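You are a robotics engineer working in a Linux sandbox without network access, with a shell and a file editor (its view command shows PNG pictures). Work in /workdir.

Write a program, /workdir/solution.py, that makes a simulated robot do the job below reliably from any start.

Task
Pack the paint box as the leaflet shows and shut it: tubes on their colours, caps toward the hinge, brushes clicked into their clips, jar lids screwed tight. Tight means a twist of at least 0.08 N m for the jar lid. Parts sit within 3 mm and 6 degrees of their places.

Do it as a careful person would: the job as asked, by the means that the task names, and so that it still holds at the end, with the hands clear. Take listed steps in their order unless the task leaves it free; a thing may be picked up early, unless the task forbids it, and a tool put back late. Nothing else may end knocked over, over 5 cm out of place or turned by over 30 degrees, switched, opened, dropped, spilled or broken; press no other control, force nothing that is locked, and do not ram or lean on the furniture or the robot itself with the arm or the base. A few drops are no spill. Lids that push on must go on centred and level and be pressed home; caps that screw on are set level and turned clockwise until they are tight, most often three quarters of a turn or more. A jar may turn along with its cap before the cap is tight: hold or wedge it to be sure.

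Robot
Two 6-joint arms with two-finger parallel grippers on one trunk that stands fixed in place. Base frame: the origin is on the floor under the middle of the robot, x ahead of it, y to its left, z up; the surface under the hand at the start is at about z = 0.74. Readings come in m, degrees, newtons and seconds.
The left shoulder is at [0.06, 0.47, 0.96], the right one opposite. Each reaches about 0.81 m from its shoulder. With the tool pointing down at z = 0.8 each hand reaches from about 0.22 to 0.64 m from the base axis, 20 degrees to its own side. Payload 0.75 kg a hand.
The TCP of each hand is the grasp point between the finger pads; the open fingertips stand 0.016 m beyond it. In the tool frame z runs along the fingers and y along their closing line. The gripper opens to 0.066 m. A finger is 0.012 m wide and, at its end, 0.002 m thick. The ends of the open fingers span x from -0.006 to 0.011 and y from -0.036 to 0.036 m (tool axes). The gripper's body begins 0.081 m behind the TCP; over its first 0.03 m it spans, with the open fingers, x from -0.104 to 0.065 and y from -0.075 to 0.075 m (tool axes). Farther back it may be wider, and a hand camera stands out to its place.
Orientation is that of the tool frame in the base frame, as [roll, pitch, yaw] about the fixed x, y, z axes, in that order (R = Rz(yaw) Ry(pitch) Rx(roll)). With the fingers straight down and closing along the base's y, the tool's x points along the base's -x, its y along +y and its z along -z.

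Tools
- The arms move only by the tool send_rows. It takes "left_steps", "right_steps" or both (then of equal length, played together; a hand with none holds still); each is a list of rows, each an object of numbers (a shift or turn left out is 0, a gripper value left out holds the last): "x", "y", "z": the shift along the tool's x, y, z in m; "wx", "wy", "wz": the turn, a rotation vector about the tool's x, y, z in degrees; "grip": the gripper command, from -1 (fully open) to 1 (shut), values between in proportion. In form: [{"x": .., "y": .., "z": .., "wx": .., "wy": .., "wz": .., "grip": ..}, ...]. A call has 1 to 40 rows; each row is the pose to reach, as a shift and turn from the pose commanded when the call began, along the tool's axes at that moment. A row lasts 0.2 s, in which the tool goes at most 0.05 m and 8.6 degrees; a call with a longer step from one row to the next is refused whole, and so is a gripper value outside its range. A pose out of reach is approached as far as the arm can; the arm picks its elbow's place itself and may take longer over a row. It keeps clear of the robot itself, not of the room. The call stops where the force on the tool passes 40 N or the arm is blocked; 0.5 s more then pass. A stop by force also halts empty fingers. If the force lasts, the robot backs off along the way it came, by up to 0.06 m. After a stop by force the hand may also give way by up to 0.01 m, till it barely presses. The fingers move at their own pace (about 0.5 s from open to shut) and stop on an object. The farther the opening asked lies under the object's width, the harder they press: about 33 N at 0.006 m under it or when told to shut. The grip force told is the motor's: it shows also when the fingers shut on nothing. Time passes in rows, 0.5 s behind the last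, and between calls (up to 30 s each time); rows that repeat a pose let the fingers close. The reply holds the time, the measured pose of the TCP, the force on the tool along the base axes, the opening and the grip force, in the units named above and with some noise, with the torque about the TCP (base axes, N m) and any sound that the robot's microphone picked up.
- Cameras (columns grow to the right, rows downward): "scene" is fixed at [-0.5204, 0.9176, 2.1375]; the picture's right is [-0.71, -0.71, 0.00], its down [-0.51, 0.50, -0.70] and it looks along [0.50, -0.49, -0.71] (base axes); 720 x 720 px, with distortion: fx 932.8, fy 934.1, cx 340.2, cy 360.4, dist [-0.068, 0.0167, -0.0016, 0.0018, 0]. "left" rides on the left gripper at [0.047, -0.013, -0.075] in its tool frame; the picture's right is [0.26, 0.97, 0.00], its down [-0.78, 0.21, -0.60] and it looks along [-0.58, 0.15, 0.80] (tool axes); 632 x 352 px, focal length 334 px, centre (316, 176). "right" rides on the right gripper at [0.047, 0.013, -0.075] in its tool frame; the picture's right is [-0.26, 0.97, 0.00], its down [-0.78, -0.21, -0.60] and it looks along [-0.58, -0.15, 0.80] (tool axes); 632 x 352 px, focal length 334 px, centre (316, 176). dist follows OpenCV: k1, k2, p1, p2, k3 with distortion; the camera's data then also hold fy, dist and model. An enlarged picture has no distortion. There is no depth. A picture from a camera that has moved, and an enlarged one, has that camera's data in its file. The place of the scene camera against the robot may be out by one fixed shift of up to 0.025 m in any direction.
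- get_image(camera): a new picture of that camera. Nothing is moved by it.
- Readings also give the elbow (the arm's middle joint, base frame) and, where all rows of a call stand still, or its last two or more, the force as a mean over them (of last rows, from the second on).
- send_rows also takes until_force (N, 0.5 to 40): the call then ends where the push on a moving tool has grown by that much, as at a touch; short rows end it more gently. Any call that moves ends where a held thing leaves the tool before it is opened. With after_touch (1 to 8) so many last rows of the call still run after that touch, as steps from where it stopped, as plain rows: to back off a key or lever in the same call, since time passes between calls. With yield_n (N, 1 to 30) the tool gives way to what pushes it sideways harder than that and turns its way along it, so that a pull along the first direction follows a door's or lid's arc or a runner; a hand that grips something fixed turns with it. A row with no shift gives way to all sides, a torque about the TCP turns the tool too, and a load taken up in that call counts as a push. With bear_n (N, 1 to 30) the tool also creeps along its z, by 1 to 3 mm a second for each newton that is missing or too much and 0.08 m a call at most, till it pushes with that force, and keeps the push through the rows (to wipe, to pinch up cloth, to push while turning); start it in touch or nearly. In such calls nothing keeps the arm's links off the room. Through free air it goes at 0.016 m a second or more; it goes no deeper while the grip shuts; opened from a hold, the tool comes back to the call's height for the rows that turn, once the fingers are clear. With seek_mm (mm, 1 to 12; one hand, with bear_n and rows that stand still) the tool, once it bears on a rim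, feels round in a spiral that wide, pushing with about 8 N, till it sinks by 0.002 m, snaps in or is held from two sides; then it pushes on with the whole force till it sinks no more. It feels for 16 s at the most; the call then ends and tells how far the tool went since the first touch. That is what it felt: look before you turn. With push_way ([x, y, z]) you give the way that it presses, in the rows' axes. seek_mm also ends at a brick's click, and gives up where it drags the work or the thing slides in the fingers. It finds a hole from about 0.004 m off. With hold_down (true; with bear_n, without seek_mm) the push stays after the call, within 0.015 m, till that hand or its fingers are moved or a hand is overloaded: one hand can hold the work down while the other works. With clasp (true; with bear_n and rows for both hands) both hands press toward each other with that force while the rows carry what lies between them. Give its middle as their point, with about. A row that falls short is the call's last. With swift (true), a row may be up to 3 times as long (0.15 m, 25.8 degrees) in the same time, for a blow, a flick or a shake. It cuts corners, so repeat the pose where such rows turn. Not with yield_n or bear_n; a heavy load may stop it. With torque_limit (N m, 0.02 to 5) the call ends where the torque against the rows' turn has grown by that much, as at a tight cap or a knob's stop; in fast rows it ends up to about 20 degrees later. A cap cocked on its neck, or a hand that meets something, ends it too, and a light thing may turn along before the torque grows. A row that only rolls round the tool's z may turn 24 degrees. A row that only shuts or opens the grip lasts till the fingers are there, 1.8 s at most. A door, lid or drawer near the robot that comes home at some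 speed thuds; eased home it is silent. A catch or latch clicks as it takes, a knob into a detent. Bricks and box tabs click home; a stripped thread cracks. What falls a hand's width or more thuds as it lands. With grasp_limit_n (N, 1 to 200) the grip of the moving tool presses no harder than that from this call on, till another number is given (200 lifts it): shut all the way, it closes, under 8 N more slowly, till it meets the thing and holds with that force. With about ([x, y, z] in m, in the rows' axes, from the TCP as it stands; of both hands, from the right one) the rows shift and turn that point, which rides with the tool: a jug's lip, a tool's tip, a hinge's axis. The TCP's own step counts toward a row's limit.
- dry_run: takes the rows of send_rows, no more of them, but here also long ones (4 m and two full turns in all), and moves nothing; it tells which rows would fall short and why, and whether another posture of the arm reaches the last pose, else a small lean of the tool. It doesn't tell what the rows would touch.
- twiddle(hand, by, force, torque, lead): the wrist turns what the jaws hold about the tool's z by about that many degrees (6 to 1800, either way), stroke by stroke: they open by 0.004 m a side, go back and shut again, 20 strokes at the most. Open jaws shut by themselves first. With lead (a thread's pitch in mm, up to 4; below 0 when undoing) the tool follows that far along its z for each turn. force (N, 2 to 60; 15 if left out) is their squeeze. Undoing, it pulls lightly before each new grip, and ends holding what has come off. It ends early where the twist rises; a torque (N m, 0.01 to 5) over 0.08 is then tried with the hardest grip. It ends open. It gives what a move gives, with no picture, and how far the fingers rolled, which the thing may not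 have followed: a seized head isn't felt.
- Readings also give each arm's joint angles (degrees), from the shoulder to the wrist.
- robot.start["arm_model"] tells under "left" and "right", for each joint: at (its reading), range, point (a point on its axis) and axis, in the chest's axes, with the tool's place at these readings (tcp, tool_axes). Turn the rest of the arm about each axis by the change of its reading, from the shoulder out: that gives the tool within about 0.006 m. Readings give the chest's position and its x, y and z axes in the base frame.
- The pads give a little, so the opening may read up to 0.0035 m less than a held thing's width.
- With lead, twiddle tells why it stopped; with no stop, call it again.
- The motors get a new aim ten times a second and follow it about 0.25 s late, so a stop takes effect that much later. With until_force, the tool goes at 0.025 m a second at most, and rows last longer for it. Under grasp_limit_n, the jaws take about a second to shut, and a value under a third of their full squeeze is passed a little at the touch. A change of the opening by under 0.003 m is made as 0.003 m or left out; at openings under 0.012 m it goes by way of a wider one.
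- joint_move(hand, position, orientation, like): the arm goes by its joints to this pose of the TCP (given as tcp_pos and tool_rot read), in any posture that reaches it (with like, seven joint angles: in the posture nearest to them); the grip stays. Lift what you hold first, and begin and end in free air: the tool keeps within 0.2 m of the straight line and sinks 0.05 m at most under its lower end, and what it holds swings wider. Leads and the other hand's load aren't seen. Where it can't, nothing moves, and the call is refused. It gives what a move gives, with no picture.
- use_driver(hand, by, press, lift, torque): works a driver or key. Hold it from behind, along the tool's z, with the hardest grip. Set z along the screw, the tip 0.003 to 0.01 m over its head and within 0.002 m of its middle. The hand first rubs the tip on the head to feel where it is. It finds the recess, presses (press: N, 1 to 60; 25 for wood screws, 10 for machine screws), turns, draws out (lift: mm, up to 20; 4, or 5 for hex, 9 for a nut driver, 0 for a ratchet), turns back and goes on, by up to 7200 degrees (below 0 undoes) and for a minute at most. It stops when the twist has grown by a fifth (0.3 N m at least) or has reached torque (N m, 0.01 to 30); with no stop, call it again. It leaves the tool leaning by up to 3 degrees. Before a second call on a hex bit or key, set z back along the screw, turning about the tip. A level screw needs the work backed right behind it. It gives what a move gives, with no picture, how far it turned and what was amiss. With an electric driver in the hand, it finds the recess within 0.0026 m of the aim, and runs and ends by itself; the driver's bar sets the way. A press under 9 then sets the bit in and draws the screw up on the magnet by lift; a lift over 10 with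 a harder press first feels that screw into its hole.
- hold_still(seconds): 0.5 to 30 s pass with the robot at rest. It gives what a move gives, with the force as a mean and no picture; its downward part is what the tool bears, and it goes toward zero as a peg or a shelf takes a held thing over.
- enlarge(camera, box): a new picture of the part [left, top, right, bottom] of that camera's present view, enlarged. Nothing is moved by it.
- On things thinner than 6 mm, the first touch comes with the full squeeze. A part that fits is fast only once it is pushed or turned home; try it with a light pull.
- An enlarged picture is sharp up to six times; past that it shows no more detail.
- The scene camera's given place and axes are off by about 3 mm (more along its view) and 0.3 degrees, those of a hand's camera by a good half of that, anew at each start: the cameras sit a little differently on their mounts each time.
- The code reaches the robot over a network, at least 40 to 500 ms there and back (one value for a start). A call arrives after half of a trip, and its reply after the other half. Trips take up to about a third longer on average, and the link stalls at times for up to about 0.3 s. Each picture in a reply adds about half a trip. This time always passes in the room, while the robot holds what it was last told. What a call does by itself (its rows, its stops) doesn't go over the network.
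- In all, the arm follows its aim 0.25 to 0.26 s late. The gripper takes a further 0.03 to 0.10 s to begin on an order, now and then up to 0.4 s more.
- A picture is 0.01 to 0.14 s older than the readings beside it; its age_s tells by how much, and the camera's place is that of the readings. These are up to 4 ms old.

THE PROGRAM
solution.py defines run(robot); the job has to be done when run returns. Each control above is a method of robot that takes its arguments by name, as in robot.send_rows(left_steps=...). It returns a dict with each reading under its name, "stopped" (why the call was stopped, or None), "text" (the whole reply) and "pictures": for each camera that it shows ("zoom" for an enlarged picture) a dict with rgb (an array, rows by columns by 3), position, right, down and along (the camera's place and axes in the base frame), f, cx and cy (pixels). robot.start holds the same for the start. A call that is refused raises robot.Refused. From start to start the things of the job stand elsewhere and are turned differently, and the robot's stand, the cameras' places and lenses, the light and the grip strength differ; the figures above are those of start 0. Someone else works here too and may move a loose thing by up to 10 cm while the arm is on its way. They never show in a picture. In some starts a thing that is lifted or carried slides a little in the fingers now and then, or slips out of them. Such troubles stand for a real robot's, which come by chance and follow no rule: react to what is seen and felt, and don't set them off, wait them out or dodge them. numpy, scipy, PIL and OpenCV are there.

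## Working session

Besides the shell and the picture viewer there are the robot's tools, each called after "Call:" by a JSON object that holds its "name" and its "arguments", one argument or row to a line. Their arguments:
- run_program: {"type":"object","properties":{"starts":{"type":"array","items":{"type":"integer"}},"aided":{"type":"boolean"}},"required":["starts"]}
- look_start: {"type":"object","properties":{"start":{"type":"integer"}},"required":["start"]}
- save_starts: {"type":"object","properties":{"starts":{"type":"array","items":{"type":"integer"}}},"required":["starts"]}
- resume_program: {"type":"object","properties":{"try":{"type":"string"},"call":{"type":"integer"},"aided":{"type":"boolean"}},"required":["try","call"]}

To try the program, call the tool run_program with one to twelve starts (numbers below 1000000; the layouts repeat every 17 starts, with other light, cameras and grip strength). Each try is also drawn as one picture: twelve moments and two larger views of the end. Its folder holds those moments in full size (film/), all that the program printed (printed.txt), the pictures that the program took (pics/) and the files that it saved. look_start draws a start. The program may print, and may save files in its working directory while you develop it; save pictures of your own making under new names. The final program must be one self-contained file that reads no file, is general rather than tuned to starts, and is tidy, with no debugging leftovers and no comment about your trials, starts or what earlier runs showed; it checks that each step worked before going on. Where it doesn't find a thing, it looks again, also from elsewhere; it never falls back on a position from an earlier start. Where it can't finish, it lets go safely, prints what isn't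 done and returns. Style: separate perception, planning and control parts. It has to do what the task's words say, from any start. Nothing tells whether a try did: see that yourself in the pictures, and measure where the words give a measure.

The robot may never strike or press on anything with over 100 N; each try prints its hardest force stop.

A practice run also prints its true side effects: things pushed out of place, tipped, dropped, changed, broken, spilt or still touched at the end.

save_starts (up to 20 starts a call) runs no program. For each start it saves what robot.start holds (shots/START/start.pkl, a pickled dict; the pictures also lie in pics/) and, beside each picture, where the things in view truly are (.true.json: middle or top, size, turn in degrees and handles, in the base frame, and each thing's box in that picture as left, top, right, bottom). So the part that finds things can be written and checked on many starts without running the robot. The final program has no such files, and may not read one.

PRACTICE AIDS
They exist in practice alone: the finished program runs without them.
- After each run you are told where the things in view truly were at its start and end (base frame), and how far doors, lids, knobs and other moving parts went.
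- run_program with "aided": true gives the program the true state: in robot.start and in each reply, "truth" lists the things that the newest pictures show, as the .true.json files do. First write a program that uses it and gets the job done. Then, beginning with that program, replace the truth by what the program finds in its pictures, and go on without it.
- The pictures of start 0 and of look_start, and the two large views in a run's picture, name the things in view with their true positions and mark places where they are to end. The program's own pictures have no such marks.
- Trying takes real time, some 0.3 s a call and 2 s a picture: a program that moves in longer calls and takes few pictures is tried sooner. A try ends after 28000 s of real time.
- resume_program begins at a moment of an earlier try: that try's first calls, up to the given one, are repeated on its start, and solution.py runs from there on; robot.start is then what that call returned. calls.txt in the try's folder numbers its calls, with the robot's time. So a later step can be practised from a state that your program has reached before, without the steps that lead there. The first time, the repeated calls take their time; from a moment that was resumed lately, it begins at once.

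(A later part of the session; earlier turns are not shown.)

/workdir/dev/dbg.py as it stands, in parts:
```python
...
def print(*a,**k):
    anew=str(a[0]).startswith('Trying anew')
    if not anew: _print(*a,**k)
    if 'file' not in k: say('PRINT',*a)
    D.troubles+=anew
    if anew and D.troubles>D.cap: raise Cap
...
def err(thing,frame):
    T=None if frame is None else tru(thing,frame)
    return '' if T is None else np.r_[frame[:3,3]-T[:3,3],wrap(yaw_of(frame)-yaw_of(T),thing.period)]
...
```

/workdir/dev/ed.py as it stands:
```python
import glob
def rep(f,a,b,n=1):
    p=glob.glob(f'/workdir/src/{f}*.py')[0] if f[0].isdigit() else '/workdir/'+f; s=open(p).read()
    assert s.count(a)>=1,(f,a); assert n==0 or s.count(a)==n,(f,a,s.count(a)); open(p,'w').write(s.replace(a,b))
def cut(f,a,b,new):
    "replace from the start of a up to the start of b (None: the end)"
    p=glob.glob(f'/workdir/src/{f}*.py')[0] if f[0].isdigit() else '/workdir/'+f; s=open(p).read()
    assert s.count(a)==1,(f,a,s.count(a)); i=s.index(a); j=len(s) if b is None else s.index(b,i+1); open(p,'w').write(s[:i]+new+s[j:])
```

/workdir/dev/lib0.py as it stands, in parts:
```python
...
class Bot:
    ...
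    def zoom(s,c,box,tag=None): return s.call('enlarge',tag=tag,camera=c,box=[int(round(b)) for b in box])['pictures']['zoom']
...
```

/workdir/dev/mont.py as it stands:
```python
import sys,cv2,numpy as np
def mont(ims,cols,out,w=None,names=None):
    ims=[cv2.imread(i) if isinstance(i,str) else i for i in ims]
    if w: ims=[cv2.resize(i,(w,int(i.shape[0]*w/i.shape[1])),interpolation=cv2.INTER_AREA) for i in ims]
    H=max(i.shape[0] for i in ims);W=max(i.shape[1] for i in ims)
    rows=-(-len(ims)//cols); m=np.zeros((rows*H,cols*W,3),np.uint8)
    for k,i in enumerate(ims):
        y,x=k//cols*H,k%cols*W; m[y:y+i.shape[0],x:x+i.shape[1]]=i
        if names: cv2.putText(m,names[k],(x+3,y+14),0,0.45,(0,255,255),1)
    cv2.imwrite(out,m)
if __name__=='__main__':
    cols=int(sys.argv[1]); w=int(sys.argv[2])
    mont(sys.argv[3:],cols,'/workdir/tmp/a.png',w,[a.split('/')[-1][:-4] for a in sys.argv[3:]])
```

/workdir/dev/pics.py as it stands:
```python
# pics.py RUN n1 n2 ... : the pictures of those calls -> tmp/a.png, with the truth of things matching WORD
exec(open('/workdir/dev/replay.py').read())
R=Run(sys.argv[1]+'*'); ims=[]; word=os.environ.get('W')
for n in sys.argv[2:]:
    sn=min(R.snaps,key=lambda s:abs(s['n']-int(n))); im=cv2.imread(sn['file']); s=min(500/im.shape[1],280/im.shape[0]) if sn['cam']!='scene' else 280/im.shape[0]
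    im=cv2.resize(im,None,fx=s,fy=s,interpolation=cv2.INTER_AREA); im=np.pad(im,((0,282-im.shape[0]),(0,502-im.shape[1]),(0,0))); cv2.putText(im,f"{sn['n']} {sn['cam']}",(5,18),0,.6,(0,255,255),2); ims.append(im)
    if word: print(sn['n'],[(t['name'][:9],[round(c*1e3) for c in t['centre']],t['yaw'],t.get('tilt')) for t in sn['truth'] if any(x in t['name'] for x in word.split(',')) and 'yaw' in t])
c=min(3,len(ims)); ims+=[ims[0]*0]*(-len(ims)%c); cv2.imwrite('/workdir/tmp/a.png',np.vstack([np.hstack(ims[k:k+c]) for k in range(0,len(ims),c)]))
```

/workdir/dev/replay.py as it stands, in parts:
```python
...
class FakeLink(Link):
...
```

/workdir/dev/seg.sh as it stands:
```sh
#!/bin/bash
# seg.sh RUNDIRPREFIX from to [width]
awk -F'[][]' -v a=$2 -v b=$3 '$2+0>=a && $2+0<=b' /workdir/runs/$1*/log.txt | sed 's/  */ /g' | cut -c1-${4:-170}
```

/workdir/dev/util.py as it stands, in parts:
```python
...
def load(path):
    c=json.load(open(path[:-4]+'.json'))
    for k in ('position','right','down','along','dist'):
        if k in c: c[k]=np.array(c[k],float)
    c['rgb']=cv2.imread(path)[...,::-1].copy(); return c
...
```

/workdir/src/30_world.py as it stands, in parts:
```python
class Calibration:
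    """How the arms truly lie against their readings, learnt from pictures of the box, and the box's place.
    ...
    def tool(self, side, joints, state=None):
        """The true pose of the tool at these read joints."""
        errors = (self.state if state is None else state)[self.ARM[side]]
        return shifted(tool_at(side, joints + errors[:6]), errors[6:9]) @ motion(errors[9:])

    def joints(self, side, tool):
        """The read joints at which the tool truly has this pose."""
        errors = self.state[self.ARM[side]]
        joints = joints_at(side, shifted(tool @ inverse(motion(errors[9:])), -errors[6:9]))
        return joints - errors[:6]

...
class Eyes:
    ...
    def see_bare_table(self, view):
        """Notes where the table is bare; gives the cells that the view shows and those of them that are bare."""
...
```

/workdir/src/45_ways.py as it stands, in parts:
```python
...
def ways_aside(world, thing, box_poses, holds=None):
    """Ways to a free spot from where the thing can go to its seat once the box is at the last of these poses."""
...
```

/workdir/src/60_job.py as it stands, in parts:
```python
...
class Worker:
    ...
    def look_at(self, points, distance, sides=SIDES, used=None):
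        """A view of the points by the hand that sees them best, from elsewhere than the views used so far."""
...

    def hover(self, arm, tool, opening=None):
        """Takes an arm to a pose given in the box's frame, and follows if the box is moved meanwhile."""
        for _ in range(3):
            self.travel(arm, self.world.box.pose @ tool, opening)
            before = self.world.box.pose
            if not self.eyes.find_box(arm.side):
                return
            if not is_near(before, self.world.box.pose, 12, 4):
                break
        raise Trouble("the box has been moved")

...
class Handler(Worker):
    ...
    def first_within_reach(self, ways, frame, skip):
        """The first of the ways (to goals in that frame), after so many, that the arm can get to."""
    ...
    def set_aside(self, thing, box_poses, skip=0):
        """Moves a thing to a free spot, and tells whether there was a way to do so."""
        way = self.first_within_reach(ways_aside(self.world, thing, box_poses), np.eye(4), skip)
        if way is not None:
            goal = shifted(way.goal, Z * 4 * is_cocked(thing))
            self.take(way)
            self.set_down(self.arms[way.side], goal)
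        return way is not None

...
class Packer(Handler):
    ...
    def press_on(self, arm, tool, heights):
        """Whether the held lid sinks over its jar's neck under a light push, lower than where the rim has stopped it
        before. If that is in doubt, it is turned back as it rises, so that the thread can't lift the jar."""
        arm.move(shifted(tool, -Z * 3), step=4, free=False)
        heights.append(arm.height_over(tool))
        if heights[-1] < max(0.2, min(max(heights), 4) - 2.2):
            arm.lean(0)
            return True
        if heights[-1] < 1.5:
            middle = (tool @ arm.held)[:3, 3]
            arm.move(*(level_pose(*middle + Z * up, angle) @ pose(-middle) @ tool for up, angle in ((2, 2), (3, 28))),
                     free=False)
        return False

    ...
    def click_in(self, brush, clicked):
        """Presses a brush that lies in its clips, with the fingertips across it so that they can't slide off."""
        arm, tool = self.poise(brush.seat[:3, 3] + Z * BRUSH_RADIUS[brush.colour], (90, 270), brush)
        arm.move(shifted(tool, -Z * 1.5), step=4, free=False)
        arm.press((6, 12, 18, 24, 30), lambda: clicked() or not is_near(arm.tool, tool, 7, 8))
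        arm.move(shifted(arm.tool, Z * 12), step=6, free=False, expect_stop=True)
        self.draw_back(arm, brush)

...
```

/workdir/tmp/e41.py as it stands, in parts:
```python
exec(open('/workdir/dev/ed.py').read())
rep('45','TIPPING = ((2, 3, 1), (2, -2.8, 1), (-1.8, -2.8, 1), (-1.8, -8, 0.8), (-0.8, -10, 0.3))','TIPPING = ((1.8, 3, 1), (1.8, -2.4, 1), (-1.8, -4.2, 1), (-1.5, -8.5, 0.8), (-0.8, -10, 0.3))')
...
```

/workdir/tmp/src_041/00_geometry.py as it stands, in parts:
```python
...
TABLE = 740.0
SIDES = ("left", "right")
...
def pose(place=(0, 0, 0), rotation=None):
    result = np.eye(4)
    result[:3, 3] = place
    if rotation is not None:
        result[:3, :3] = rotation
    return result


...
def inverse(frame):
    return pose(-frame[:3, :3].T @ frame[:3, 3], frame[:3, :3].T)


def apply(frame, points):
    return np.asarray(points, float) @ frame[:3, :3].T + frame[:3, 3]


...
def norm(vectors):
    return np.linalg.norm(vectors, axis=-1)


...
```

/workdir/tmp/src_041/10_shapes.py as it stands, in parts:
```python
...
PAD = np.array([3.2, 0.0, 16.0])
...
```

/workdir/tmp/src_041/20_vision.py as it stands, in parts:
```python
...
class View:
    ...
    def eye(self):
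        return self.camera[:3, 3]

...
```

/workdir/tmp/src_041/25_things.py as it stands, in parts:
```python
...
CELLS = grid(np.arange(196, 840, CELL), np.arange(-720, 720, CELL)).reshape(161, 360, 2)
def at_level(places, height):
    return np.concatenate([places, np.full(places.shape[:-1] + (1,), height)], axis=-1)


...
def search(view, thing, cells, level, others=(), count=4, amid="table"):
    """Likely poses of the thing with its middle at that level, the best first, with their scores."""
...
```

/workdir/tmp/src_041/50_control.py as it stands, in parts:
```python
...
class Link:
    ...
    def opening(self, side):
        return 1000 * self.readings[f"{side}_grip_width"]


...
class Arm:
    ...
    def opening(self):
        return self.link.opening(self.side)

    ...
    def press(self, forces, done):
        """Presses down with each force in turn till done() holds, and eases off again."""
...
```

View /workdir/tmp/a.png

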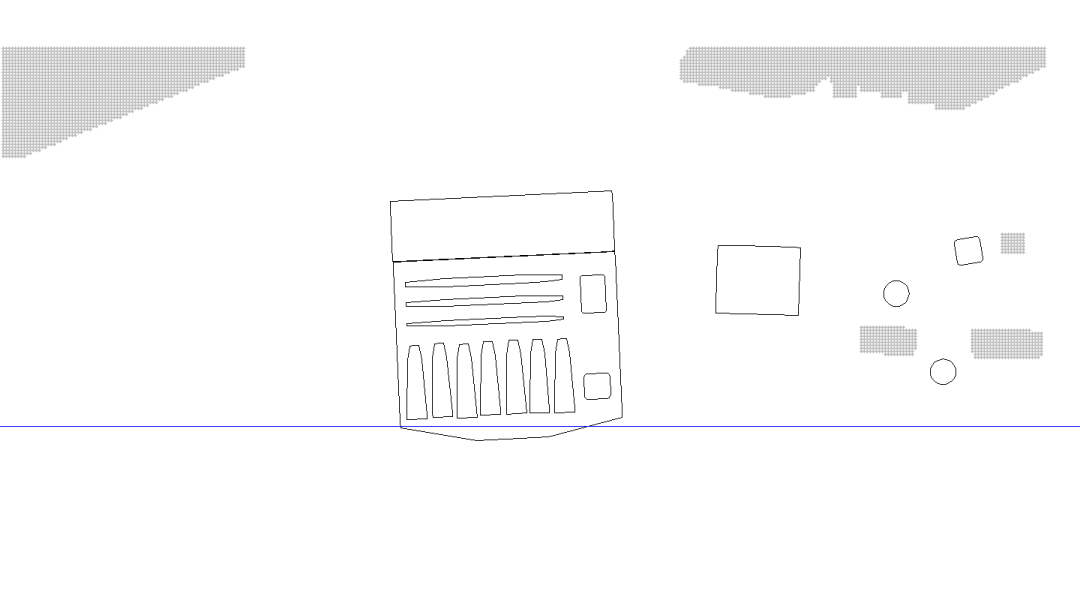

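```bash
cd /workdir && python3 - <<'EOF'
exec(open('dev/ed.py').read())
rep('60','''        way = self.first_within_reach(ways_aside(self.world, thing, box_poses), np.eye(4), skip)
        if way is not None:
''','''        way = self.first_within_reach(ways_aside(self.world, thing, box_poses), np.eye(4), skip)
        if way is None and self.look_round(thing):
            way = self.first_within_reach(ways_aside(self.world, thing, box_poses), np.eye(4), skip)
        if way is not None:
''')
rep('60','''    def hover(self, arm, tool, opening=None):''','''    def look_round(self, thing):
        """Looks at the table near a thing where it isn't known to be bare, and tells whether more of it is now."""
        world, used, before = self.world, {side: [] for side in SIDES}, self.world.clutter.sum()
        for distance in (380, 300):
            cells = CELLS[world.clutter & (norm(CELLS - thing.pose[:2, 3]) < 230)]
            if len(cells):
                with contextlib.suppress(Trouble):
                    points = at_level(cells[::len(cells) // 60 + 1], TABLE)
                    self.eyes.see_bare_table(self.look_at(points, distance, used=used))
        return world.clutter.sum() < before

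    def hover(self, arm, tool, opening=None):''')
EOF
grep -n "=====" runs/042_start38/log.txt | tail -14 | cut -c1-80; dev/seg.sh 042_start38 560 632 170 | grep -v "boxfit" | cut -c1-150 | tail -48
```

```text
393:[475] ===== pack black brush 0 t=916 real=1351
422:[514] ===== pack tin 0 t=981 real=1427
446:[544] ===== pack jar 0 t=1028 real=1482
470:[573] ===== pack jar 0 t=1068 real=1533
494:[603] ===== pack lid 0 t=1116 real=1588
520:[633] ===== pack lid 1 t=1166 real=1646
547:[670] ===== pack lid 2 t=1283 real=1761
572:[706] ===== pack lid 3 t=1397 real=1870
597:[745] ===== pack lid 0 t=1536 real=1988
617:[767] ===== screw 0 t=1574 real=2034
664:[819] ===== pack lid 0 t=1690 real=2207
689:[856] ===== pack lid 1 t=1806 real=2307
714:[895] ===== pack lid 2 t=1944 real=2429
745:[939] ===== pack lid 3 t=2093 real=2550
[563] settled [0.3 0.1 0.5] 0.1
[563] tip_in
[564] settled [0. 0.5 0.4] 0.2
[566] settled [ 0.7 0.3 -0.3] 0.1
[568] height [-2.1 -2.2 0.6]
[569] height [ 0.3 -0.8 -0.1]
[569] lowered True [ 0.3 -0.8 -0.1]
[570] grip 39.3 -> 39.2
[573] ok jar sup 0.93 n 128 col 0.62 sh 0.98 [ 299.8 -118.4 766. ] err [ 6.8 -1.4 -0. 0.6]
[573] packed jar True (array([ 0.4, -0.1, -0. , 0.8]), 0) true [-0. 0.3 0. 0. ] tilt 0
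[573] ===== pack jar 0 t=1068 real=1533
[574] take jar right [ 341.2 -531.5 758. ] tilt 0 [-12. 16. 134. -0. 30. -29.]
[576] ok jar sup 0.99 n 137 col 0.82 sh 1.00 [ 339.4 -530. 758. ] err [ 7.4 -2. -0. 1. ]
[579] settled [-0.2 3.8 -2.9] 1.2
[580] ok jar sup 0.96 n 196 col 0.81 sh 1.00 [ 340. -530.5 758. ] err [ 8. -2.5 -0. 0.6]
[583] settled [-1.4 4.8 -3.8] 1.2
[584] grip 0.0 -> 33.3
[588] held 0.82 181 [-1.2 0.1 0.3 0.3 0.1 -0.9] est [ 3.2 -0.4 42.7 0.7] true [ 3.1 -0.6 43. 0. ] tilt 1
[590] settled [ 0. -0.4 -0.4] 0.2
[591] held 0.80 184 [-0.1 0.1 0.1 0.2 0.1 -0.7] est [ 0.6 -0.1 21.4 0.8] true [ 0.1 0.3 22. -1. ] tilt 1
[594] settled [-1. -0.5 0.4] 0.3
[594] tip_in
[595] settled [0.1 0.1 0.5] 0.4
[596] settled [ 0.7 -0.6 -0. ] 0.2
[598] height [-2.2 -1.9 1.2]
[599] height [-0.1 -0. 0.3]
[599] lowered True [-0.1 -0. 0.3]
[600] grip 39.3 -> 39.2
[603] ok jar sup 0.91 n 127 col 0.64 sh 0.97 [ 352.9 -119.1 766. ] err [ 6.9 -2.1 -0. 1.6]
[603] packed jar True (array([ 0. , -0.1, -0. , -0.2]), 0) true [-0.9 0.3 0. -2. ] tilt 0
[603] ===== pack lid 0 t=1116 real=1588
[605] take lid right [ 337.1 -460.9 745. ] tilt 0 [ 2. 17. 136. 0. 26. 2.]
[607] ok lid sup 1.00 n 63 col 0.76 sh 1.00 [ 334.9 -459.1 745. ] err [ 7.9 -2.1 -0. -0.3]
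[610] settled [-0.3 3.3 -1.2] 1.1
[611] ok lid sup 1.00 n 83 col 0.77 sh 1.00 [ 334.6 -459. 744.9] err [ 7.6 -2. -0.1 -0.3]
[614] settled [ 1.3 3.7 -0.9] 1.0
[615] grip 0.0 -> 32.8
[619] held 0.93 73 [-1.1 -0.2 0.5 0. 0. -0. ] est [ 1.7 1.8 44. -0.2] true [ 1. 2.4 44.5 0. ] tilt 1
[620] settled [ 0.2 -0. 0.7] 0.1
[621] held 0.99 74 [ 0. -0. 0. -0. -0. -0.] est [ 0.6 -0.2 11.6 0.1] true [-1. 0.3 12.5 0. ] tilt 1
[623] settled [-0.3 -0.2 0.4] 0.1
[624] height [1.4 1.1 0.1]
[625] lowered True [0.1] [ 1.5 0.6 -0. ]
[626] grip 42.8 -> 42.6
[627] ! send_rows ['heard: thud']
[629] NO lid sup 0.57 n 56 col 0.00 sh 1.00 [ 305.7 -119.3 786.9] err [-87.3 323.7 41.9 0.1]
[629] NO lid sup 0.22 n 55 col 0.01 sh 1.00 [ 321.4 -137. 787.7] err [-71.6 306. 42.7 0.1]
[631] NO lid sup 0.28 n 50 col 0.06 sh 1.00 [ 294.5 -148.4 787.5] err [-98.5 294.6 42.5 0.1]
```

```bash
cd /workdir && cat > dev/t37.py <<'EOF'
import glob,re,sys
for d in sorted(sum((glob.glob('/workdir/runs/'+a) for a in sys.argv[1:]),[])):
    L=[re.sub(r' +',' ',l.strip()) for l in open(d+'/log.txt')]; on=False; out=[]
    for i,l in enumerate(L):
        if '=====' in l: on='pack lid' in l; seq=[]
        if on and re.match(r'\[\d+\] held',l):
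            m=re.search(r'est \[(.*?)\] true \[(.*?)\]',l)
            if m: e,t=[list(map(float,x.split())) for x in m.groups()]; err=[t[k]-e[k] for k in range(3)]
        if on and re.match(r'\[\d+\] height',l):
            h=list(map(float,re.search(r'\[([-\d. ]+)\]$',l).group(1).split())); seq.append('%.1f(r%.1f z%.1f)'%(h[2],((h[0]+err[0])**2+(h[1]+err[1])**2)**.5,h[2]+err[2]))
        if on and 'lowered True' in l:
            nxt=next((x for x in L[i:i+14] if 'packed lid' in x),'LOST'); m=re.search(r'packed lid (\w+).*true (\[.*\] tilt \d+)',nxt)
            out.append(' '.join(seq)+' => '+(m.group(1)[0]+m.group(2) if m else nxt[:30])); seq=[]
    if out: print(d[-11:],' || '.join(out))
EOF
python3 dev/t37.py '039_*' '04[012]_*' | cut -c1-260
```

```text
039_start10  => T[-0.9 -0.8 -0.5 0. ] tilt 0 ||  => T[-0.1 -0.8 -0.5 0. ] tilt 0
039_start13  => T[-1. 1.3 -0.5 0. ] tilt 0 ||  => T[ 0.1 1.3 -0.5 0. ] tilt 0
/039_start2  => T[ 0.3 2.1 -0.5 0. ] tilt 0 ||  => T[ 0. 1.2 -0.5 0. ] tilt 0
/039_start4  => T[-1. 0.3 -0.5 0. ] tilt 0 ||  => T[ 0.1 0.3 -0.5 0. ] tilt 0
/039_start6  => T[ 0.1 1.2 -0.5 -0. ] tilt 0 ||  => T[-0. 1.3 -0.5 -0. ] tilt 0
/039_start7  => T[-0. 0.3 -0.5 -0. ] tilt 0 ||  => T[ 0.1 0.3 -0.5 0. ] tilt 0
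/039_start8  => T[ 0. 1.3 -0.5 0. ] tilt 0 ||  => T[ 0. 1.3 -0.5 0. ] tilt 0
041_start17 -0.8(r1.8 z-1.2) => T[ 0.1 1.2 -0.5 -0. ] tilt 0 || -1.2(r0.9 z-0.2) => T[ 1. 0.2 -0.5 0. ] tilt 0
041_start19 -1.1(r1.5 z-1.3) => T[-1. -0.7 -0.5 0. ] tilt 0 || -1.4(r0.6 z-1.0) => T[-1. 0.3 -0.5 0. ] tilt 0
041_start20 -1.4(r1.0 z-1.1) => T[-0.7 0.2 -0.5 0. ] tilt 0 || -1.8(r0.9 z-0.8) => T[-0.3 0.5 -0.5 0. ] tilt 0
041_start22 -1.0(r1.9 z-1.2) => T[ 0.1 1.2 -0.5 -0. ] tilt 0 || -1.6(r1.3 z-1.0) => T[-0. 1.3 -0.5 -0. ] tilt 0
041_start23 -1.3(r0.6 z-0.3) => T[ 1.2 0.4 -0.5 -0. ] tilt 0 || -1.2(r0.4 z-0.8) => T[-0.5 0.4 -0.5 0. ] tilt 0
041_start25 1.3(r2.3 z1.3) 1.5(r1.4 z2.1) -0.1(r1.3 z0.5) => T[-0.9 1.2 -0.5 -0. ] tilt 0 || -0.5(r1.1 z-0.4) => T[-0. 0.2 -0.5 -0. ] tilt 0
041_start26 0.7(r1.2 z1.2) 1.1(r2.6 z1.9) 1.5(r3.1 z2.2) 1.4(r1.8 z1.6) -0.9(r1.8 z-0.8) => T[-0. 0.3 -0.5 0. ] tilt 0 || -1.2(r0.9 z-0.5) => T[ 0.1 0.3 -0.5 0. ] tilt 0
041_start29 -1.5(r1.9 z-0.4) => T[ 0.2 2.2 -0.5 -0. ] tilt 0 || 0.8(r2.8 z1.6) 1.6(r3.5 z1.7) 1.3(r4.5 z2.4) 0.8(r3.1 z1.9) 2.3(r3.4 z3.1) 1.2(r2.8 z2.1) -1.1(r3.2 z-0.6) => T[-0. 1.2 -0.5 0. ] tilt 0
041_start32 0.6(r1.5 z0.8) -1.1(r1.3 z-0.4) => T[-0. 1.3 -0.5 0. ] tilt 0 || -1.3(r1.6 z-1.0) => T[ 0.1 0.3 -0.5 0. ] tilt 0
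041_start33 -1.5(r0.5 z-0.5) => T[-1. 0.3 -0.5 0. ] tilt 0 || -1.2(r0.9 z-0.7) => T[ 0. -0.7 -0.5 0. ] tilt 0
042_start35 -1.1(r2.0 z-0.2) => T[ 1.2 0.4 -0.5 -0. ] tilt 0 || -1.5(r1.3 z-0.8) => T[ 0.5 0.5 -0.5 0. ] tilt 0
042_start37 -1.8(r1.2 z-1.2) => T[-0.9 -0.7 -0.5 -0. ] tilt 0 || -1.8(r1.0 z-1.1) => T[-0.8 -0.6 -0.5 0. ] tilt 0
042_start38 0.1(r1.6 z1.0) => F[324.2 106. -42.5 0. ] tilt 0 || -1.7(r1.4 z-0.7) => T[-0.9 0.3 -0.5 0. ] tilt 0
042_start39 -1.2(r0.6 z-1.1) => T[-0.8 0.1 -0.5 -0. ] tilt 0 || -1.2(r1.2 z-1.0) => T[-0. 0.2 -0.5 0. ] tilt 0
042_start40 1.2(r3.1 z1.4) 0.6(r1.9 z0.7) -0.8(r0.8 z-0.6) => T[ 0.1 1.3 -0.5 -0. ] tilt 0 || -0.8(r1.2 z0.0) => T[-0.6 1.4 -0.5 -0. ] tilt 0
042_start44 -0.8(r0.9 z-1.2) => T[ 0. -0.8 -0.5 0. ] tilt 0 || -1.0(r0.6 z-0.7) => T[ 1. 1.2 -0.5 0. ] tilt 0
042_start45 -0.7(r1.3 z-0.8) => T[ 0.1 -0.8 -0.5 0. ] tilt 0 || -1.9(r0.7 z-1.5) => T[-0. 0.3 -0.5 0. ] tilt 0
042_start50 0.6(r0.5 z1.8) 1.0(r0.7 z1.9) 0.3(r1.1 z1.2) 0.7(r1.2 z1.2) -0.9(r1.3 z-0.3) => T[-0.9 -0.8 -0.5 -0. ] tilt 0 || -1.5(r2.3 z-1.2) => T[-0. 2.3 -0.5 0. ] tilt 0
```

```bash
cd /workdir && cat src/50_control.py | sed -n 60,253p
```

```text
        return (self.terms(joints) * self.factors)[:, ::2].sum(1)

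    def learn(self, joints, lag, which):
        for k, terms in zip(np.flatnonzero(which), self.terms(joints)[which]):
            spread = self.spread[k]
            spread[0, 0] += 0.04 ** 2
            gain = spread @ terms / (terms @ spread @ terms + 0.17 ** 2)
            self.factors[k] += gain * (lag[k] - terms @ self.factors[k])
            self.spread[k] = spread - np.outer(gain, terms @ spread)


class Arm:
    """Moves one arm to true poses. Its aim is the pose last commanded, as the robot reads poses."""
    STIFFNESS = np.array([0.75, 4.6, 3.96, 0.175, 0.65, 0.18])
    NOTICEABLE = np.array([0.04, 0.06, 0.08, 0.12, 0.1, 0.15])

    def __init__(self, link, side, calibration):
        self.link, self.side, self.calibration = link, side, calibration
        self.lag, self.aim = Lag(), link.read_tool(side)
        self.load = self.held = self.origin = None
        self.width = 0.0

    @property
    def joints(self):
        return self.link.joints(self.side)

    @property
    def tool(self):
        return self.calibration.tool(self.side, self.joints)

    @property
    def opening(self):
        return self.link.opening(self.side)

    @property
    def holds(self):
        return self.load is not None and -5.5 < self.opening - self.width < 3

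    def height_over(self, tool):
        return (apply(self.tool, PAD) - apply(tool, PAD))[2]

    def rows_to(self, aims, unwound=False):
        """The rows for these aims; unwound, their turns go on past half a turn instead of leaping back."""
        rows, last = [], np.zeros(3)
        for aim in aims:
            shift, vector = six_of(inverse(self.aim) @ aim).reshape(2, 3)
            last = min((vector, vector - 360 * unwound * unit(vector)), key=lambda each: norm(each - last))
            rows.append(dict(zip(("x", "y", "z", "wx", "wy", "wz"), map(float, (*shift / 1000, *last)))))
        return rows

    def send(self, aims, opening=None, expect_stop=False, **options):
        """Sends aims as rows. A stop or a pose out of reach makes the robot's aim the measured pose."""
        for first in range(0, len(aims), 40):
            rows = self.rows_to(aims[first:first + 40])
            if opening is not None:
                rows = [dict(row, grip=float(np.clip(1 - 2 * opening / WIDE, -1, 1))) for row in rows]
            reply = self.link.call("send_rows", **{f"{self.side}_steps": rows}, **options)
            self.aim = aims[first + len(rows) - 1]
            if reply["stopped"] or "out of reach" in reply["text"]:
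                self.aim = self.link.read_tool(self.side)
                if not reply["stopped"]:
                    raise OutOfReach("a pose was out of reach")
                if not expect_stop:
                    raise Trouble(reply["stopped"])
                break
        return reply

    def set_aim(self):
        """Commands the present pose outright, in free air, so that the aim is known again."""
        self.aim = tool_at(self.side, self.joints + self.lag.factors[:, 0])
        try:
            self.link.call("joint_move", hand=self.side, position=list(self.aim[:3, 3] / 1000),
                           orientation=list(Rotation.from_matrix(self.aim[:3, :3]).as_euler("xyz", degrees=True)))
        except Trouble:
            self.aim = tool_at(self.side, self.joints + self.lag.at(self.joints))

    def aims_between(self, first, last, step):
        """Aims along a straight line in the joints, close enough together for one row each."""
        count = max(1, math.ceil(np.abs((last - first) / (3.2, 3.2, 4, 7.5, 7.5, 7.5)).max()))
        while True:
            aims = [tool_at(self.side, joints) for joints in np.linspace(first, last, count + 1)]
            excess = (np.array(list(map(gap, aims, aims[1:]))) / (step, 8.2)).max()
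            if excess <= 1:
                return aims[1:]
            count = max(count + 1, int(count * excess))

    def follow(self, path, opening=None, step=38, free=True, **options):
        """Goes through read joints, aiming beyond each by the lag expected there."""
        joints, aim, aims, run = self.joints, joints_at(self.side, self.aim), [], np.zeros(6)
        for target in path:
            moving = np.abs(target - joints) > self.NOTICEABLE
            sense = np.where(moving, np.sign(target - joints), self.lag.sense)
            run = np.where(sense == self.lag.sense, run, 0) + np.abs(target - joints) * moving
            self.lag.sense = sense
            joints, last, aim = np.where(moving, target, joints), aim, np.where(moving, target + self.lag.at(target), aim)
            aims += self.aims_between(last, aim, step)
        reply = self.send(aims + aims[-1:], opening, **options)
        if free:
            lag = aim - self.joints
            if np.abs(lag - self.lag.at(self.joints))[run > 0.1].max(initial=0) < 1.6:
                self.lag.learn(self.joints, lag, run > 0.1)
        return reply

    def move(self, *tools, step=20, **options):
        """Goes in straight lines through true poses."""
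        path = []
        for start, end in zip((self.tool,) + tools, tools):
            far, angle = gap(start, end)
            count = max(1, math.ceil(max(1.3 * far / step, angle / 5)))
            path += [self.calibration.joints(self.side, between(start, end, k / count)) for k in range(1, count + 1)]
        if min(map(joint_room, path[len(path) // 2:])) < -6:
            raise Trouble("a pose lies outside the arm's range")
        return self.follow(path, step=max(step, 25), **options)

    def settle(self, tool, within=0.8, tries=3):
        """Comes to rest at a true pose, in free air, by repeated small moves."""
        for _ in range(tries):
            if norm(apply(self.tool, PAD) - apply(tool, PAD)) < within and gap(self.tool, tool)[1] < 1:
                break
            self.move(tool)

    def grip(self, opening, force=None):
        return self.send([self.aim] * 2, opening, **({} if force is None else {"grasp_limit_n": force}))

    def release(self, play):
        self.grip(min(WIDE, self.opening + play))

    def sag_for(self, force):
        """The joint offsets with which the fingertips push with this force (N, base axes) on what stops them."""
        joints = self.joints
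        rates = np.array([apply(tool_at(self.side, joints + 0.01 * axis), PAD) for axis in np.eye(6)])
        rates = (rates - apply(tool_at(self.side, joints), PAD)) / 1000 / math.radians(0.01)
        return rates @ force / self.STIFFNESS

    def shift_aim(self, joints, rows=3, **options):
        """Moves the aim by so much in each joint, whatever the arm does."""
        first = joints_at(self.side, self.aim)
        aims = [tool_at(self.side, q) for q in np.linspace(first, first + joints, rows + 1)[1:]]
        return self.send(aims + aims[-1:], **options)

    def press(self, forces, done):
        """Presses down with each force in turn till done() holds, and eases off again."""
        sag, applied = self.sag_for(-Z), 0.0
        for force in forces:
            if done():
                break
            if self.shift_aim(sag * (force - applied), expect_stop=True)["stopped"]:
                return
            applied = force
        if applied:
            self.shift_aim(-sag * applied)

    def lean(self, force):
        """Aims so that the arm, its friction aside, bears down with this force where it stands."""
        aim = self.joints + self.lag.by_gravity(self.joints) + self.sag_for(-Z * force)
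        self.shift_aim(aim - joints_at(self.side, self.aim), 1)

    def spin(self, angle, **options):
        """Turns the wrist alone; tells why it was stopped, if it was."""
        return self.shift_aim(np.eye(6)[5] * angle, max(2, min(8, math.ceil(abs(angle) / 3.3)), math.ceil(abs(angle) / 6.7)), **options)["stopped"]

    def twist(self, last_spin, torque, stride):
        """Turns the wrist clockwise up to a joint angle, bearing down lightly; tells whether it meets that torque."""
        def resists(angle, **options):
            stopped = self.spin(angle, expect_stop=True, **options)
            astray = np.abs(apply(self.tool, PAD * Z) - axis + 1.5 * Z).max() > 6.5 or abs(self.opening - width) > 2.5
            if astray or (stopped and "torque" not in stopped):
                raise Trouble("the fingers have lost their hold in turning")
            return bool(stopped) or -self.tool[:3, 2] @ self.link.readings[f"{self.side}_wrist_torque"] > torque

        axis, width = apply(self.tool, PAD * Z), self.opening
        self.lean(4)
        for _ in range(16):
            angle = min(stride, last_spin - self.joints[5])
            if angle < 3:
                break
            if resists(angle, torque_limit=torque):
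                self.lean(4)
                holds_firm = sum([resists(3.3) for _ in range(4)][1:]) >= 2
                self.lean(4)
                if holds_firm:
                    return True
        return False

    def can_reach(self, tool, with_margin):
        """Whether the robot's own body leaves room to come in to a true pose; if that is in doubt, the robot is asked."""
        ends = [self.calibration.joints(self.side, each) for each in (backed(tool, BACK), tool)]
        if tool[0, 3] > 305 and backed(tool, 200)[0, 3] > 275 and ends[0][2] < 122:
            return True
        ends = [end + self.lag.by_gravity(end) + np.array([0, 1.8, 1.8, 0, 0, 0]) * with_margin for end in ends]
        above = [shifted(tool_at(self.side, joints), Z * 50) for joints in np.linspace(self.joints, ends[0], 7)[1:-1]]
        rows = self.rows_to(above + [tool_at(self.side, end) for end in ends], unwound=True)
        text = self.link.call("dry_run", **{f"{self.side}_steps": rows})["text"]
        return not ("robot's body" in text and re.search(r"short: row [\d, ]*[67]", text))
```

```bash
cd /workdir && python3 - <<'EOF'
exec(open('dev/ed.py').read())
rep('60','max(0.2, min(max(heights), 4) - 2.2)','max(-0.35, min(max(heights), 4) - 2.0)')
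import glob
exec(open('/workdir/dev/mont.py').read().split("if __name__")[0])
S=(35,39,50,37,45,40,44)
mont([sorted(glob.glob(f'/workdir/runs/042_start{s}/pics/*zoom.png'))[-1] for s in S],7,'/workdir/tmp/a.png',200,list(map(str,S)))
EOF
for r in runs/042_start{35,39,50,37,45,40,44,38}; do grep -H "! " $r/log.txt | grep -v "snap\|click\|torque" | sed 's/runs.042_start//; s/.log.txt//; s/  */ /g' | cut -c1-130; done | head -40
```

```text
35:[427] ! send_rows ['stopped in row 7 (right hand): the held thing left the tool; the commanded pose is now the measured one']
35:[682] ! send_rows ['heard: thud']
39:[690] ! send_rows ['heard: thud']
50:[180] ! send_rows ['stopped in row 5 (left hand): the held thing left the tool; the commanded pose is now the measured one']
50:[410] ! send_rows ['stopped in row 4 (right hand): the force on the tool passed its limit at 40 N (the readings are from after 
50:[884] ! send_rows ['heard: thud']
37:[743] ! send_rows ['heard: thud']
45:[596] ! send_rows ['heard: thud']
40:[119] ! send_rows ['stopped in row 2 (left hand): the force on the tool passed its limit at 40 N (the readings are from after t
40:[120] ! send_rows ['stopped in row 4 (left hand): the force on the tool passed its limit at 40 N (the readings are from after t
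40:[536] ! send_rows ['stopped in row 4 (left hand): the force on the tool passed its limit at 40 N (the readings are from after t
44:[750] ! send_rows ['heard: thud']
38:[359] ! send_rows ['stopped in row 4 (right hand): the force on the tool passed its limit at 40 N (the readings are from after 
38:[441] ! send_rows ['stopped in row 3 (right hand): the force on the tool passed its limit at 40 N (the readings are from after 
38:[627] ! send_rows ['heard: thud']
```

View /workdir/tmp/a.png

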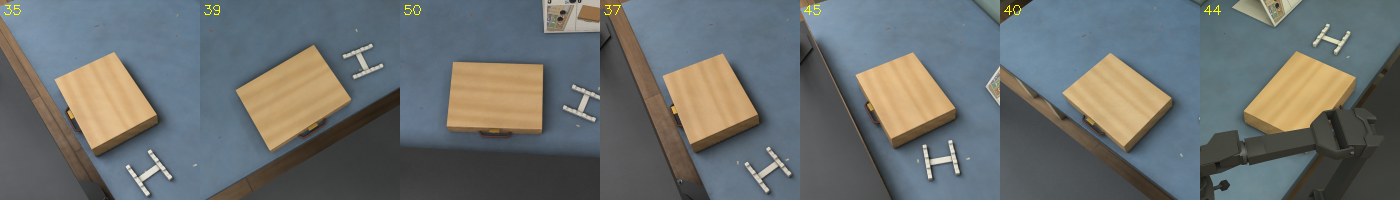

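```bash
cd /workdir && for a in "50 392 418" "40 518 545" "38 341 366" "38 425 446"; do set -- $a; echo "-- $1"; dev/seg.sh 042_start$1 $2 $3 135 | grep -v "boxfit\|settled" ; done; dev/seg.sh 042_start40 100 122 130 | grep -v "boxfit\|settled"
```

```text
-- 50
[393] held 1.00 33 [ 0. -0.2 -0. -0. -0. -0. ] est [ 0.3 -0.3 19.2 0.3] true [12.3 0.7 19.5 -1. ] tilt 1
[396] height [-0.3 -0. 0.3]
[396] lowered True [-0.3 -0. 0.3]
[397] grip 13.9 -> 14.0
[400] ok red brush sup 0.65 n 105 col 0.58 sh 0.61 [395.2 46.5 764.5] err [-1.8 12.5 -0.5 -0.2]
[404] poised right [-27. 26.1 28. ] tilt 11 [58. 58. 48. -3. 62. 55.]
[410] ! send_rows ['stopped in row 4 (right hand): the force on the tool passed its limit at 40 N (the readings are from after the stop
[410] pressed [-26.7 22. 29.2]
[414] ok red brush sup 0.65 n 83 col 0.64 sh 0.59 [394.7 43.6 764.5] err [-2.3 10.6 -0.5 -0.8]
[414] click_in False
[414] packed red brush False (array([ 3.1, -0.5, 0. , -0. ]), 0) true [13.3 0.7 0.5 0. ] tilt 0
[414] ===== pack red brush 2 t=943 real=1415
[414] take red brush left [394.7 43.6 764.5] tilt 8 [-55. 48. 70. 8. 58. 30.]
[417] ok red brush sup 0.78 n 113 col 0.72 sh 0.65 [395.4 38.5 764.5] err [-1.6 5.5 -0.5 -0.9]
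-- 40
[518] held 1.00 70 [ 2.9 -0.2 0. -0. 0. -0.1] est [ 2.6 0.4 17.5 -0.1] true [-1.4 0.4 20.5 0. ] tilt 3
[520] height [0.4 0.9 1.1]
[520] lowered True [0.4 0.9 1.1]
[521] grip 17.6 -> 17.6
[524] ok black brush sup 0.94 n 94 col 0.74 sh 0.59 [451.6 57.3 766.5] err [-3.4 -0.7 0.5 -0. ]
[530] poised left [-27. 80.1 32. ] tilt 0 [-47. 55. 50. 1. 73. 134.]
[536] ! send_rows ['stopped in row 4 (left hand): the force on the tool passed its limit at 40 N (the readings are from after the stop)
[536] pressed [-27.5 81.6 32. ]
[540] ok black brush sup 0.77 n 115 col 0.60 sh 0.91 [453.3 60.2 766.5] err [-1.7 1.2 0.5 0.5]
[540] click_in False
[540] packed black brush False (array([-4.3, 0.8, -0. , 0.1]), 0) true [-4.4 0.2 -0.5 0. ] tilt 0
[540] ===== pack black brush 1 t=973 real=1440
[540] take black brush left [453.3 60.2 766.5] tilt 8 [-49. 52. 61. 6. 61. 42.]
[542] ok black brush sup 0.77 n 99 col 0.75 sh 0.59 [451.9 60.3 766.5] err [-3.1 1.3 0.5 0.4]
-- 38
[343] height [ 0.4 -0.1 0.5]
[343] lowered True [ 0.4 -0.1 0.5]
[344] grip 14.2 -> 14.0
[347] ok red brush sup 0.84 n 110 col 0.77 sh 0.64 [396.2 21.8 764.5] err [ 7.2 -1.2 -0.5 0.4]
[353] poised right [-27. 26.1 28. ] tilt 8 [54. 58. 47. 5. 71. 55.]
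[359] ! send_rows ['stopped in row 4 (right hand): the force on the tool passed its limit at 40 N (the readings are from after the stop
[359] pressed [-27.6 27.2 30.2]
[363] ok red brush sup 0.71 n 76 col 0.75 sh 0.51 [396.2 20.8 764.5] err [ 7.2 -1.2 -0.5 0.3]
[363] click_in False
[363] packed red brush False (array([ 3. , -0.2, -0. , -0.6]), 0) true [ 3.3 0.8 0.5 -1. ] tilt 0
[363] ===== pack red brush 2 t=728 real=1124
[365] take red brush left [396.6 21. 764.5] tilt 8 [-56. 52. 63. 7. 61. 32.]
-- 38
[427] height [-0.2 -0.8 0.1]
[427] lowered True [-0.2 -0.8 0.1]
[428] grip 15.8 -> 15.7
[431] ok blue brush sup 0.83 n 104 col 0.77 sh 0.62 [423. 21.2 765.5] err [ 7. -0.8 0.5 -0.2]
[435] poised right [-27. 53.1 30. ] tilt 11 [54. 57. 48. -2. 66. 58.]
[441] ! send_rows ['stopped in row 3 (right hand): the force on the tool passed its limit at 40 N (the readings are from after the stop
[441] pressed [-27.8 50.3 31.9]
[445] ok blue brush sup 0.87 n 123 col 0.82 sh 0.79 [422.8 21.1 765.5] err [ 6.8 -0.9 0.5 0.1]
[445] click_in False
[445] packed blue brush False (array([ 2.5, -0.4, -0. , 0.1]), 0) true [ 2.9 0.8 -0.5 0. ] tilt 0
[445] ===== pack blue brush 1 t=864 real=1288
[445] take blue brush left [422.8 21.1 765.5] tilt 8 [-54. 55. 56. 7. 65. 35.]
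[100] box moved [480.3 6.1]
[102] box moved [484.6 7.4]
[104] box moved [487.9 7.3]
[106] box moved [489.9 5.5]
[108] box moved [489.1 10. ]
[112] box moved [491.6 14.8]
[114] grip 23.0 -> 22.7
[119] ! send_rows ['stopped in row 2 (left hand): the force on the tool passed its limit at 40 N (the readings are from after the 
[120] ! send_rows ['stopped in row 4 (left hand): the force on the tool passed its limit at 40 N (the readings are from after the 
[120] PRINT Trying anew: stopped in row 4 (left hand): the force on the tool passed its limit at 40 N (the readings are from after
[120] recover ^^^^^^^^^^^^^^^^^^^^^^^^^^^^^^^^^^^^^^^ File "solution.py", line 2137, in follow reply = self.send(aims + aims[-1:],
[121] grip 66.0 -> 65.6
```

```bash
cd /workdir && dev/seg.sh 042_start40 84 128 150 | grep -v "boxfit None\|settled\|recover" | tail -32; sed -n 112,123p runs/042_start40/calls.txt | cut -c1-150; grep -h -B0 "poised.*\[-27\|snap" runs/04[12]_*/log.txt | awk -F'[][]' '/poised/{p=$2;next} p&&$2-p<12{print $2-p; p=0}' | sort -n | uniq -c | tr '\n' ';'
```

```text
[87] boxfit left 0.97 780 [-0.1 0.3 -0.2 0. -0. 0. ] err [-3.2 1.3 -0.2 -0.3]
[90] grip 0.0 -> 7.8
[92] box moved [545. 39.1]
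[94] box moved [522.6 33.2]
[96] box moved [495.7 26. ]
[98] box moved [479.7 11. ]
[100] box moved [480.3 6.1]
[102] box moved [484.6 7.4]
[104] box moved [487.9 7.3]
[106] box moved [489.9 5.5]
[108] box moved [489.1 10. ]
[112] box moved [491.6 14.8]
[114] grip 23.0 -> 22.7
[118] boxfit left 0.23 798 [ 0. 0.9 -0.3 0.1 -0. -0.9] err [ 0.9 -5.2 -28.3 -0.6]
[119] ! send_rows ['stopped in row 2 (left hand): the force on the tool passed its limit at 40 N (the readings are from after the stop); the commanded
[120] ! send_rows ['stopped in row 4 (left hand): the force on the tool passed its limit at 40 N (the readings are from after the stop); the commanded
[120] PRINT Trying anew: stopped in row 4 (left hand): the force on the tool passed its limit at 40 N (the readings are from after the stop); the comm
[121] grip 66.0 -> 65.6
[125] box moved [501.3 59.6]
[125] ===== pack white tube 1 t=292 real=549
[125] aside yellow tube
[126] take yellow tube left [265.7 78.5 749.3] tilt 0 [-63. 37. 95. -0. 48. 31.]
[128] ok yellow tube sup 0.95 n 177 col 0.74 sh 0.54 [265.7 75.1 749.3] err [-2.3 -0.9 0.3 -0.2] 0 -7.960093000530815
112 273.9 s enlarge
113 275.2 s send_rows
114 276.6 s send_rows
115 278.8 s send_rows
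116 278.9 s enlarge
117 280.0 s enlarge
118 284.0 s get_image
119 285.4 s send_rows
120 287.0 s send_rows
121 288.0 s send_rows
122 290.6 s send_rows
123 291.4 s joint_move
      1 -530;      1 -467;      1 -435;      1 -404;      1 -385;      2 -353;      1 -314;     15 1;     23 2;     15 3;      3 4;
```

```bash
cd /workdir && python3 - <<'EOF'
exec(open('dev/ed.py').read())
rep('60','arm.press((6, 12, 18, 24, 30)','arm.press((6, 12, 18, 24)')
EOF
W=box python3 dev/pics.py 042_start40 108 112 116 118 125 2>&1 | cut -c1-200; dev/seg.sh 042_start40 70 90 150 | grep drag
```

```text
108 [('paint box', [488, 18, 758], -160.0, 0)]
112 [('paint box', [489, 22, 760], -158.0, 1)]
116 [('paint box', [487, 30, 785], -158.0, 8)]
118 [('paint box', [487, 29, 786], -158.0, 9)]
125 [('paint box', [498, 67, 758], -150.0, 0)]
[72] drag left [144. -20. 24.] 8 [495. 20.] -161
[77] dragged [549.4 21.6] 101
[79] drag left [144. -20. 24.] 8 [495. 20.] -157
```

View /workdir/tmp/a.png

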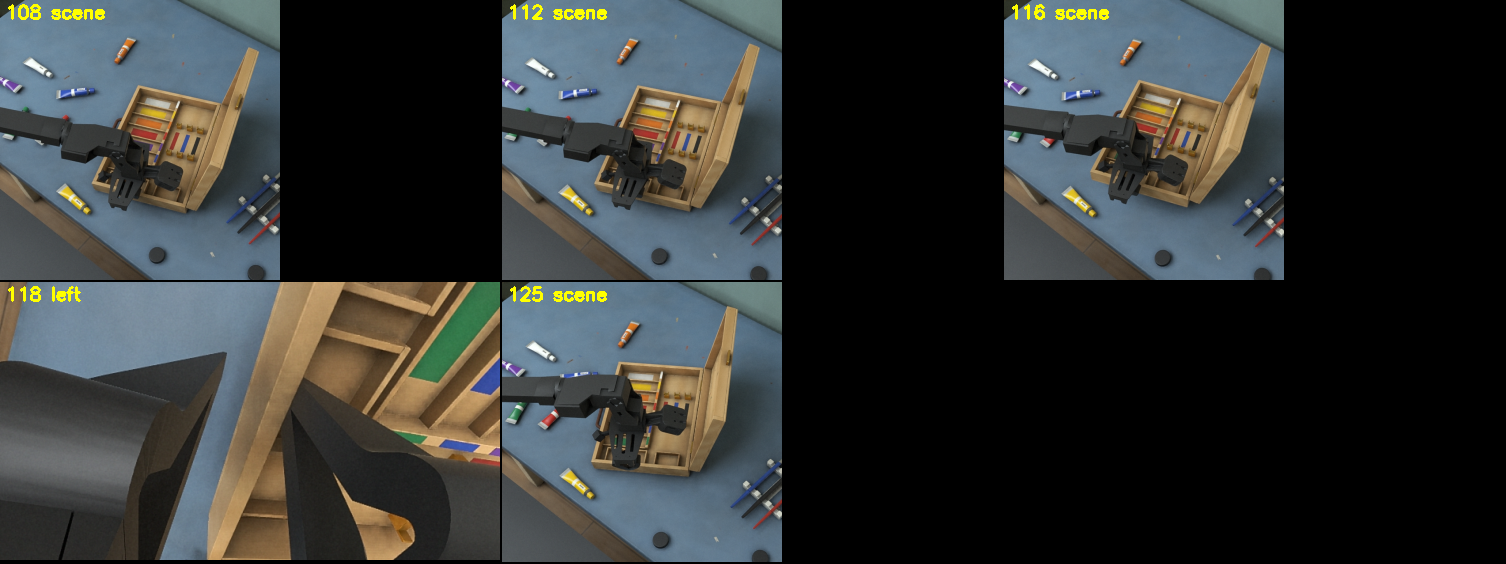

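```bash
cd /workdir && cat > dev/t38.py <<'EOF'
exec(open('/workdir/dev/replay.py').read())
for d in sorted(sum((glob.glob('/workdir/runs/'+a) for a in sys.argv[1:]),[])):
    S=pickle.load(open(d+'/snaps.pkl','rb')); out=[]; last=-9
    for sn in S:
        if sn['cam']!='scene' or sn['n']>330: continue
        l=FakeLink(); l.readings=sn['readings']; c=Calibration(); c.state,c.spread,c.mount=sn['cal']
        for s in SIDES:
            o=l.opening(s); T=c.tool(s,l.joints(s)); p=apply(T,PAD)
            if 5<o<11 and p[2]<785:
                if sn['n']-last>4: out.append('|'+s[0]+'(%d,%d)'%tuple(apply(inverse(c.box),p)[:2]))
                last=sn['n']; out.append('%.0f'%(p[2]-TABLE))
    if out: print(d[-11:],' '.join(out))
EOF
python3 dev/t38.py '04[012]_*' '039*' | cut -c1-220
```

```text
039_start10 |l(170,-58) 23 24 23 22 20
/039_start6 |l(168,-9) 23 22 21 22 20 21 21 21 21
/039_start8 |r(-131,1) 24 22 22 |r(-144,-84) 23 25
040_start10 |l(170,-59) 24 24 |l(167,-35) 23 22 20
/040_start6 |l(168,-8) 23 22 21 23 20 21 21 21 21
/040_start8 |r(-127,8) 22 22 22 |r(-126,-82) 22 |l(-138,-89) 23 21 21
/040_start9 |r(-156,13) 24 24 |r(-142,-82) 24 23
041_start22 |l(-165,43) 22 22 22
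041_start23 |l(168,-7) 23 23 21 22 |l(174,-83) 23 23 22 21
041_start25 |r(-123,14) 26 24 22 22 |r(-113,-121) 28 27
041_start26 |l(146,1) 23 22 21
042_start37 |r(158,-23) 24 23 23 23 21
042_start39 |l(-168,44) 23 22 22
042_start40 |l(149,3) 23 21 20 19 19 19 19 19 19 21 23
042_start42 |r(-129,10) 23 23 22 22 22 |r(-130,-80) 23 20 20
042_start44 |l(167,-61) 24 24 |l(162,-27) 21 21 19 22 21 21
```

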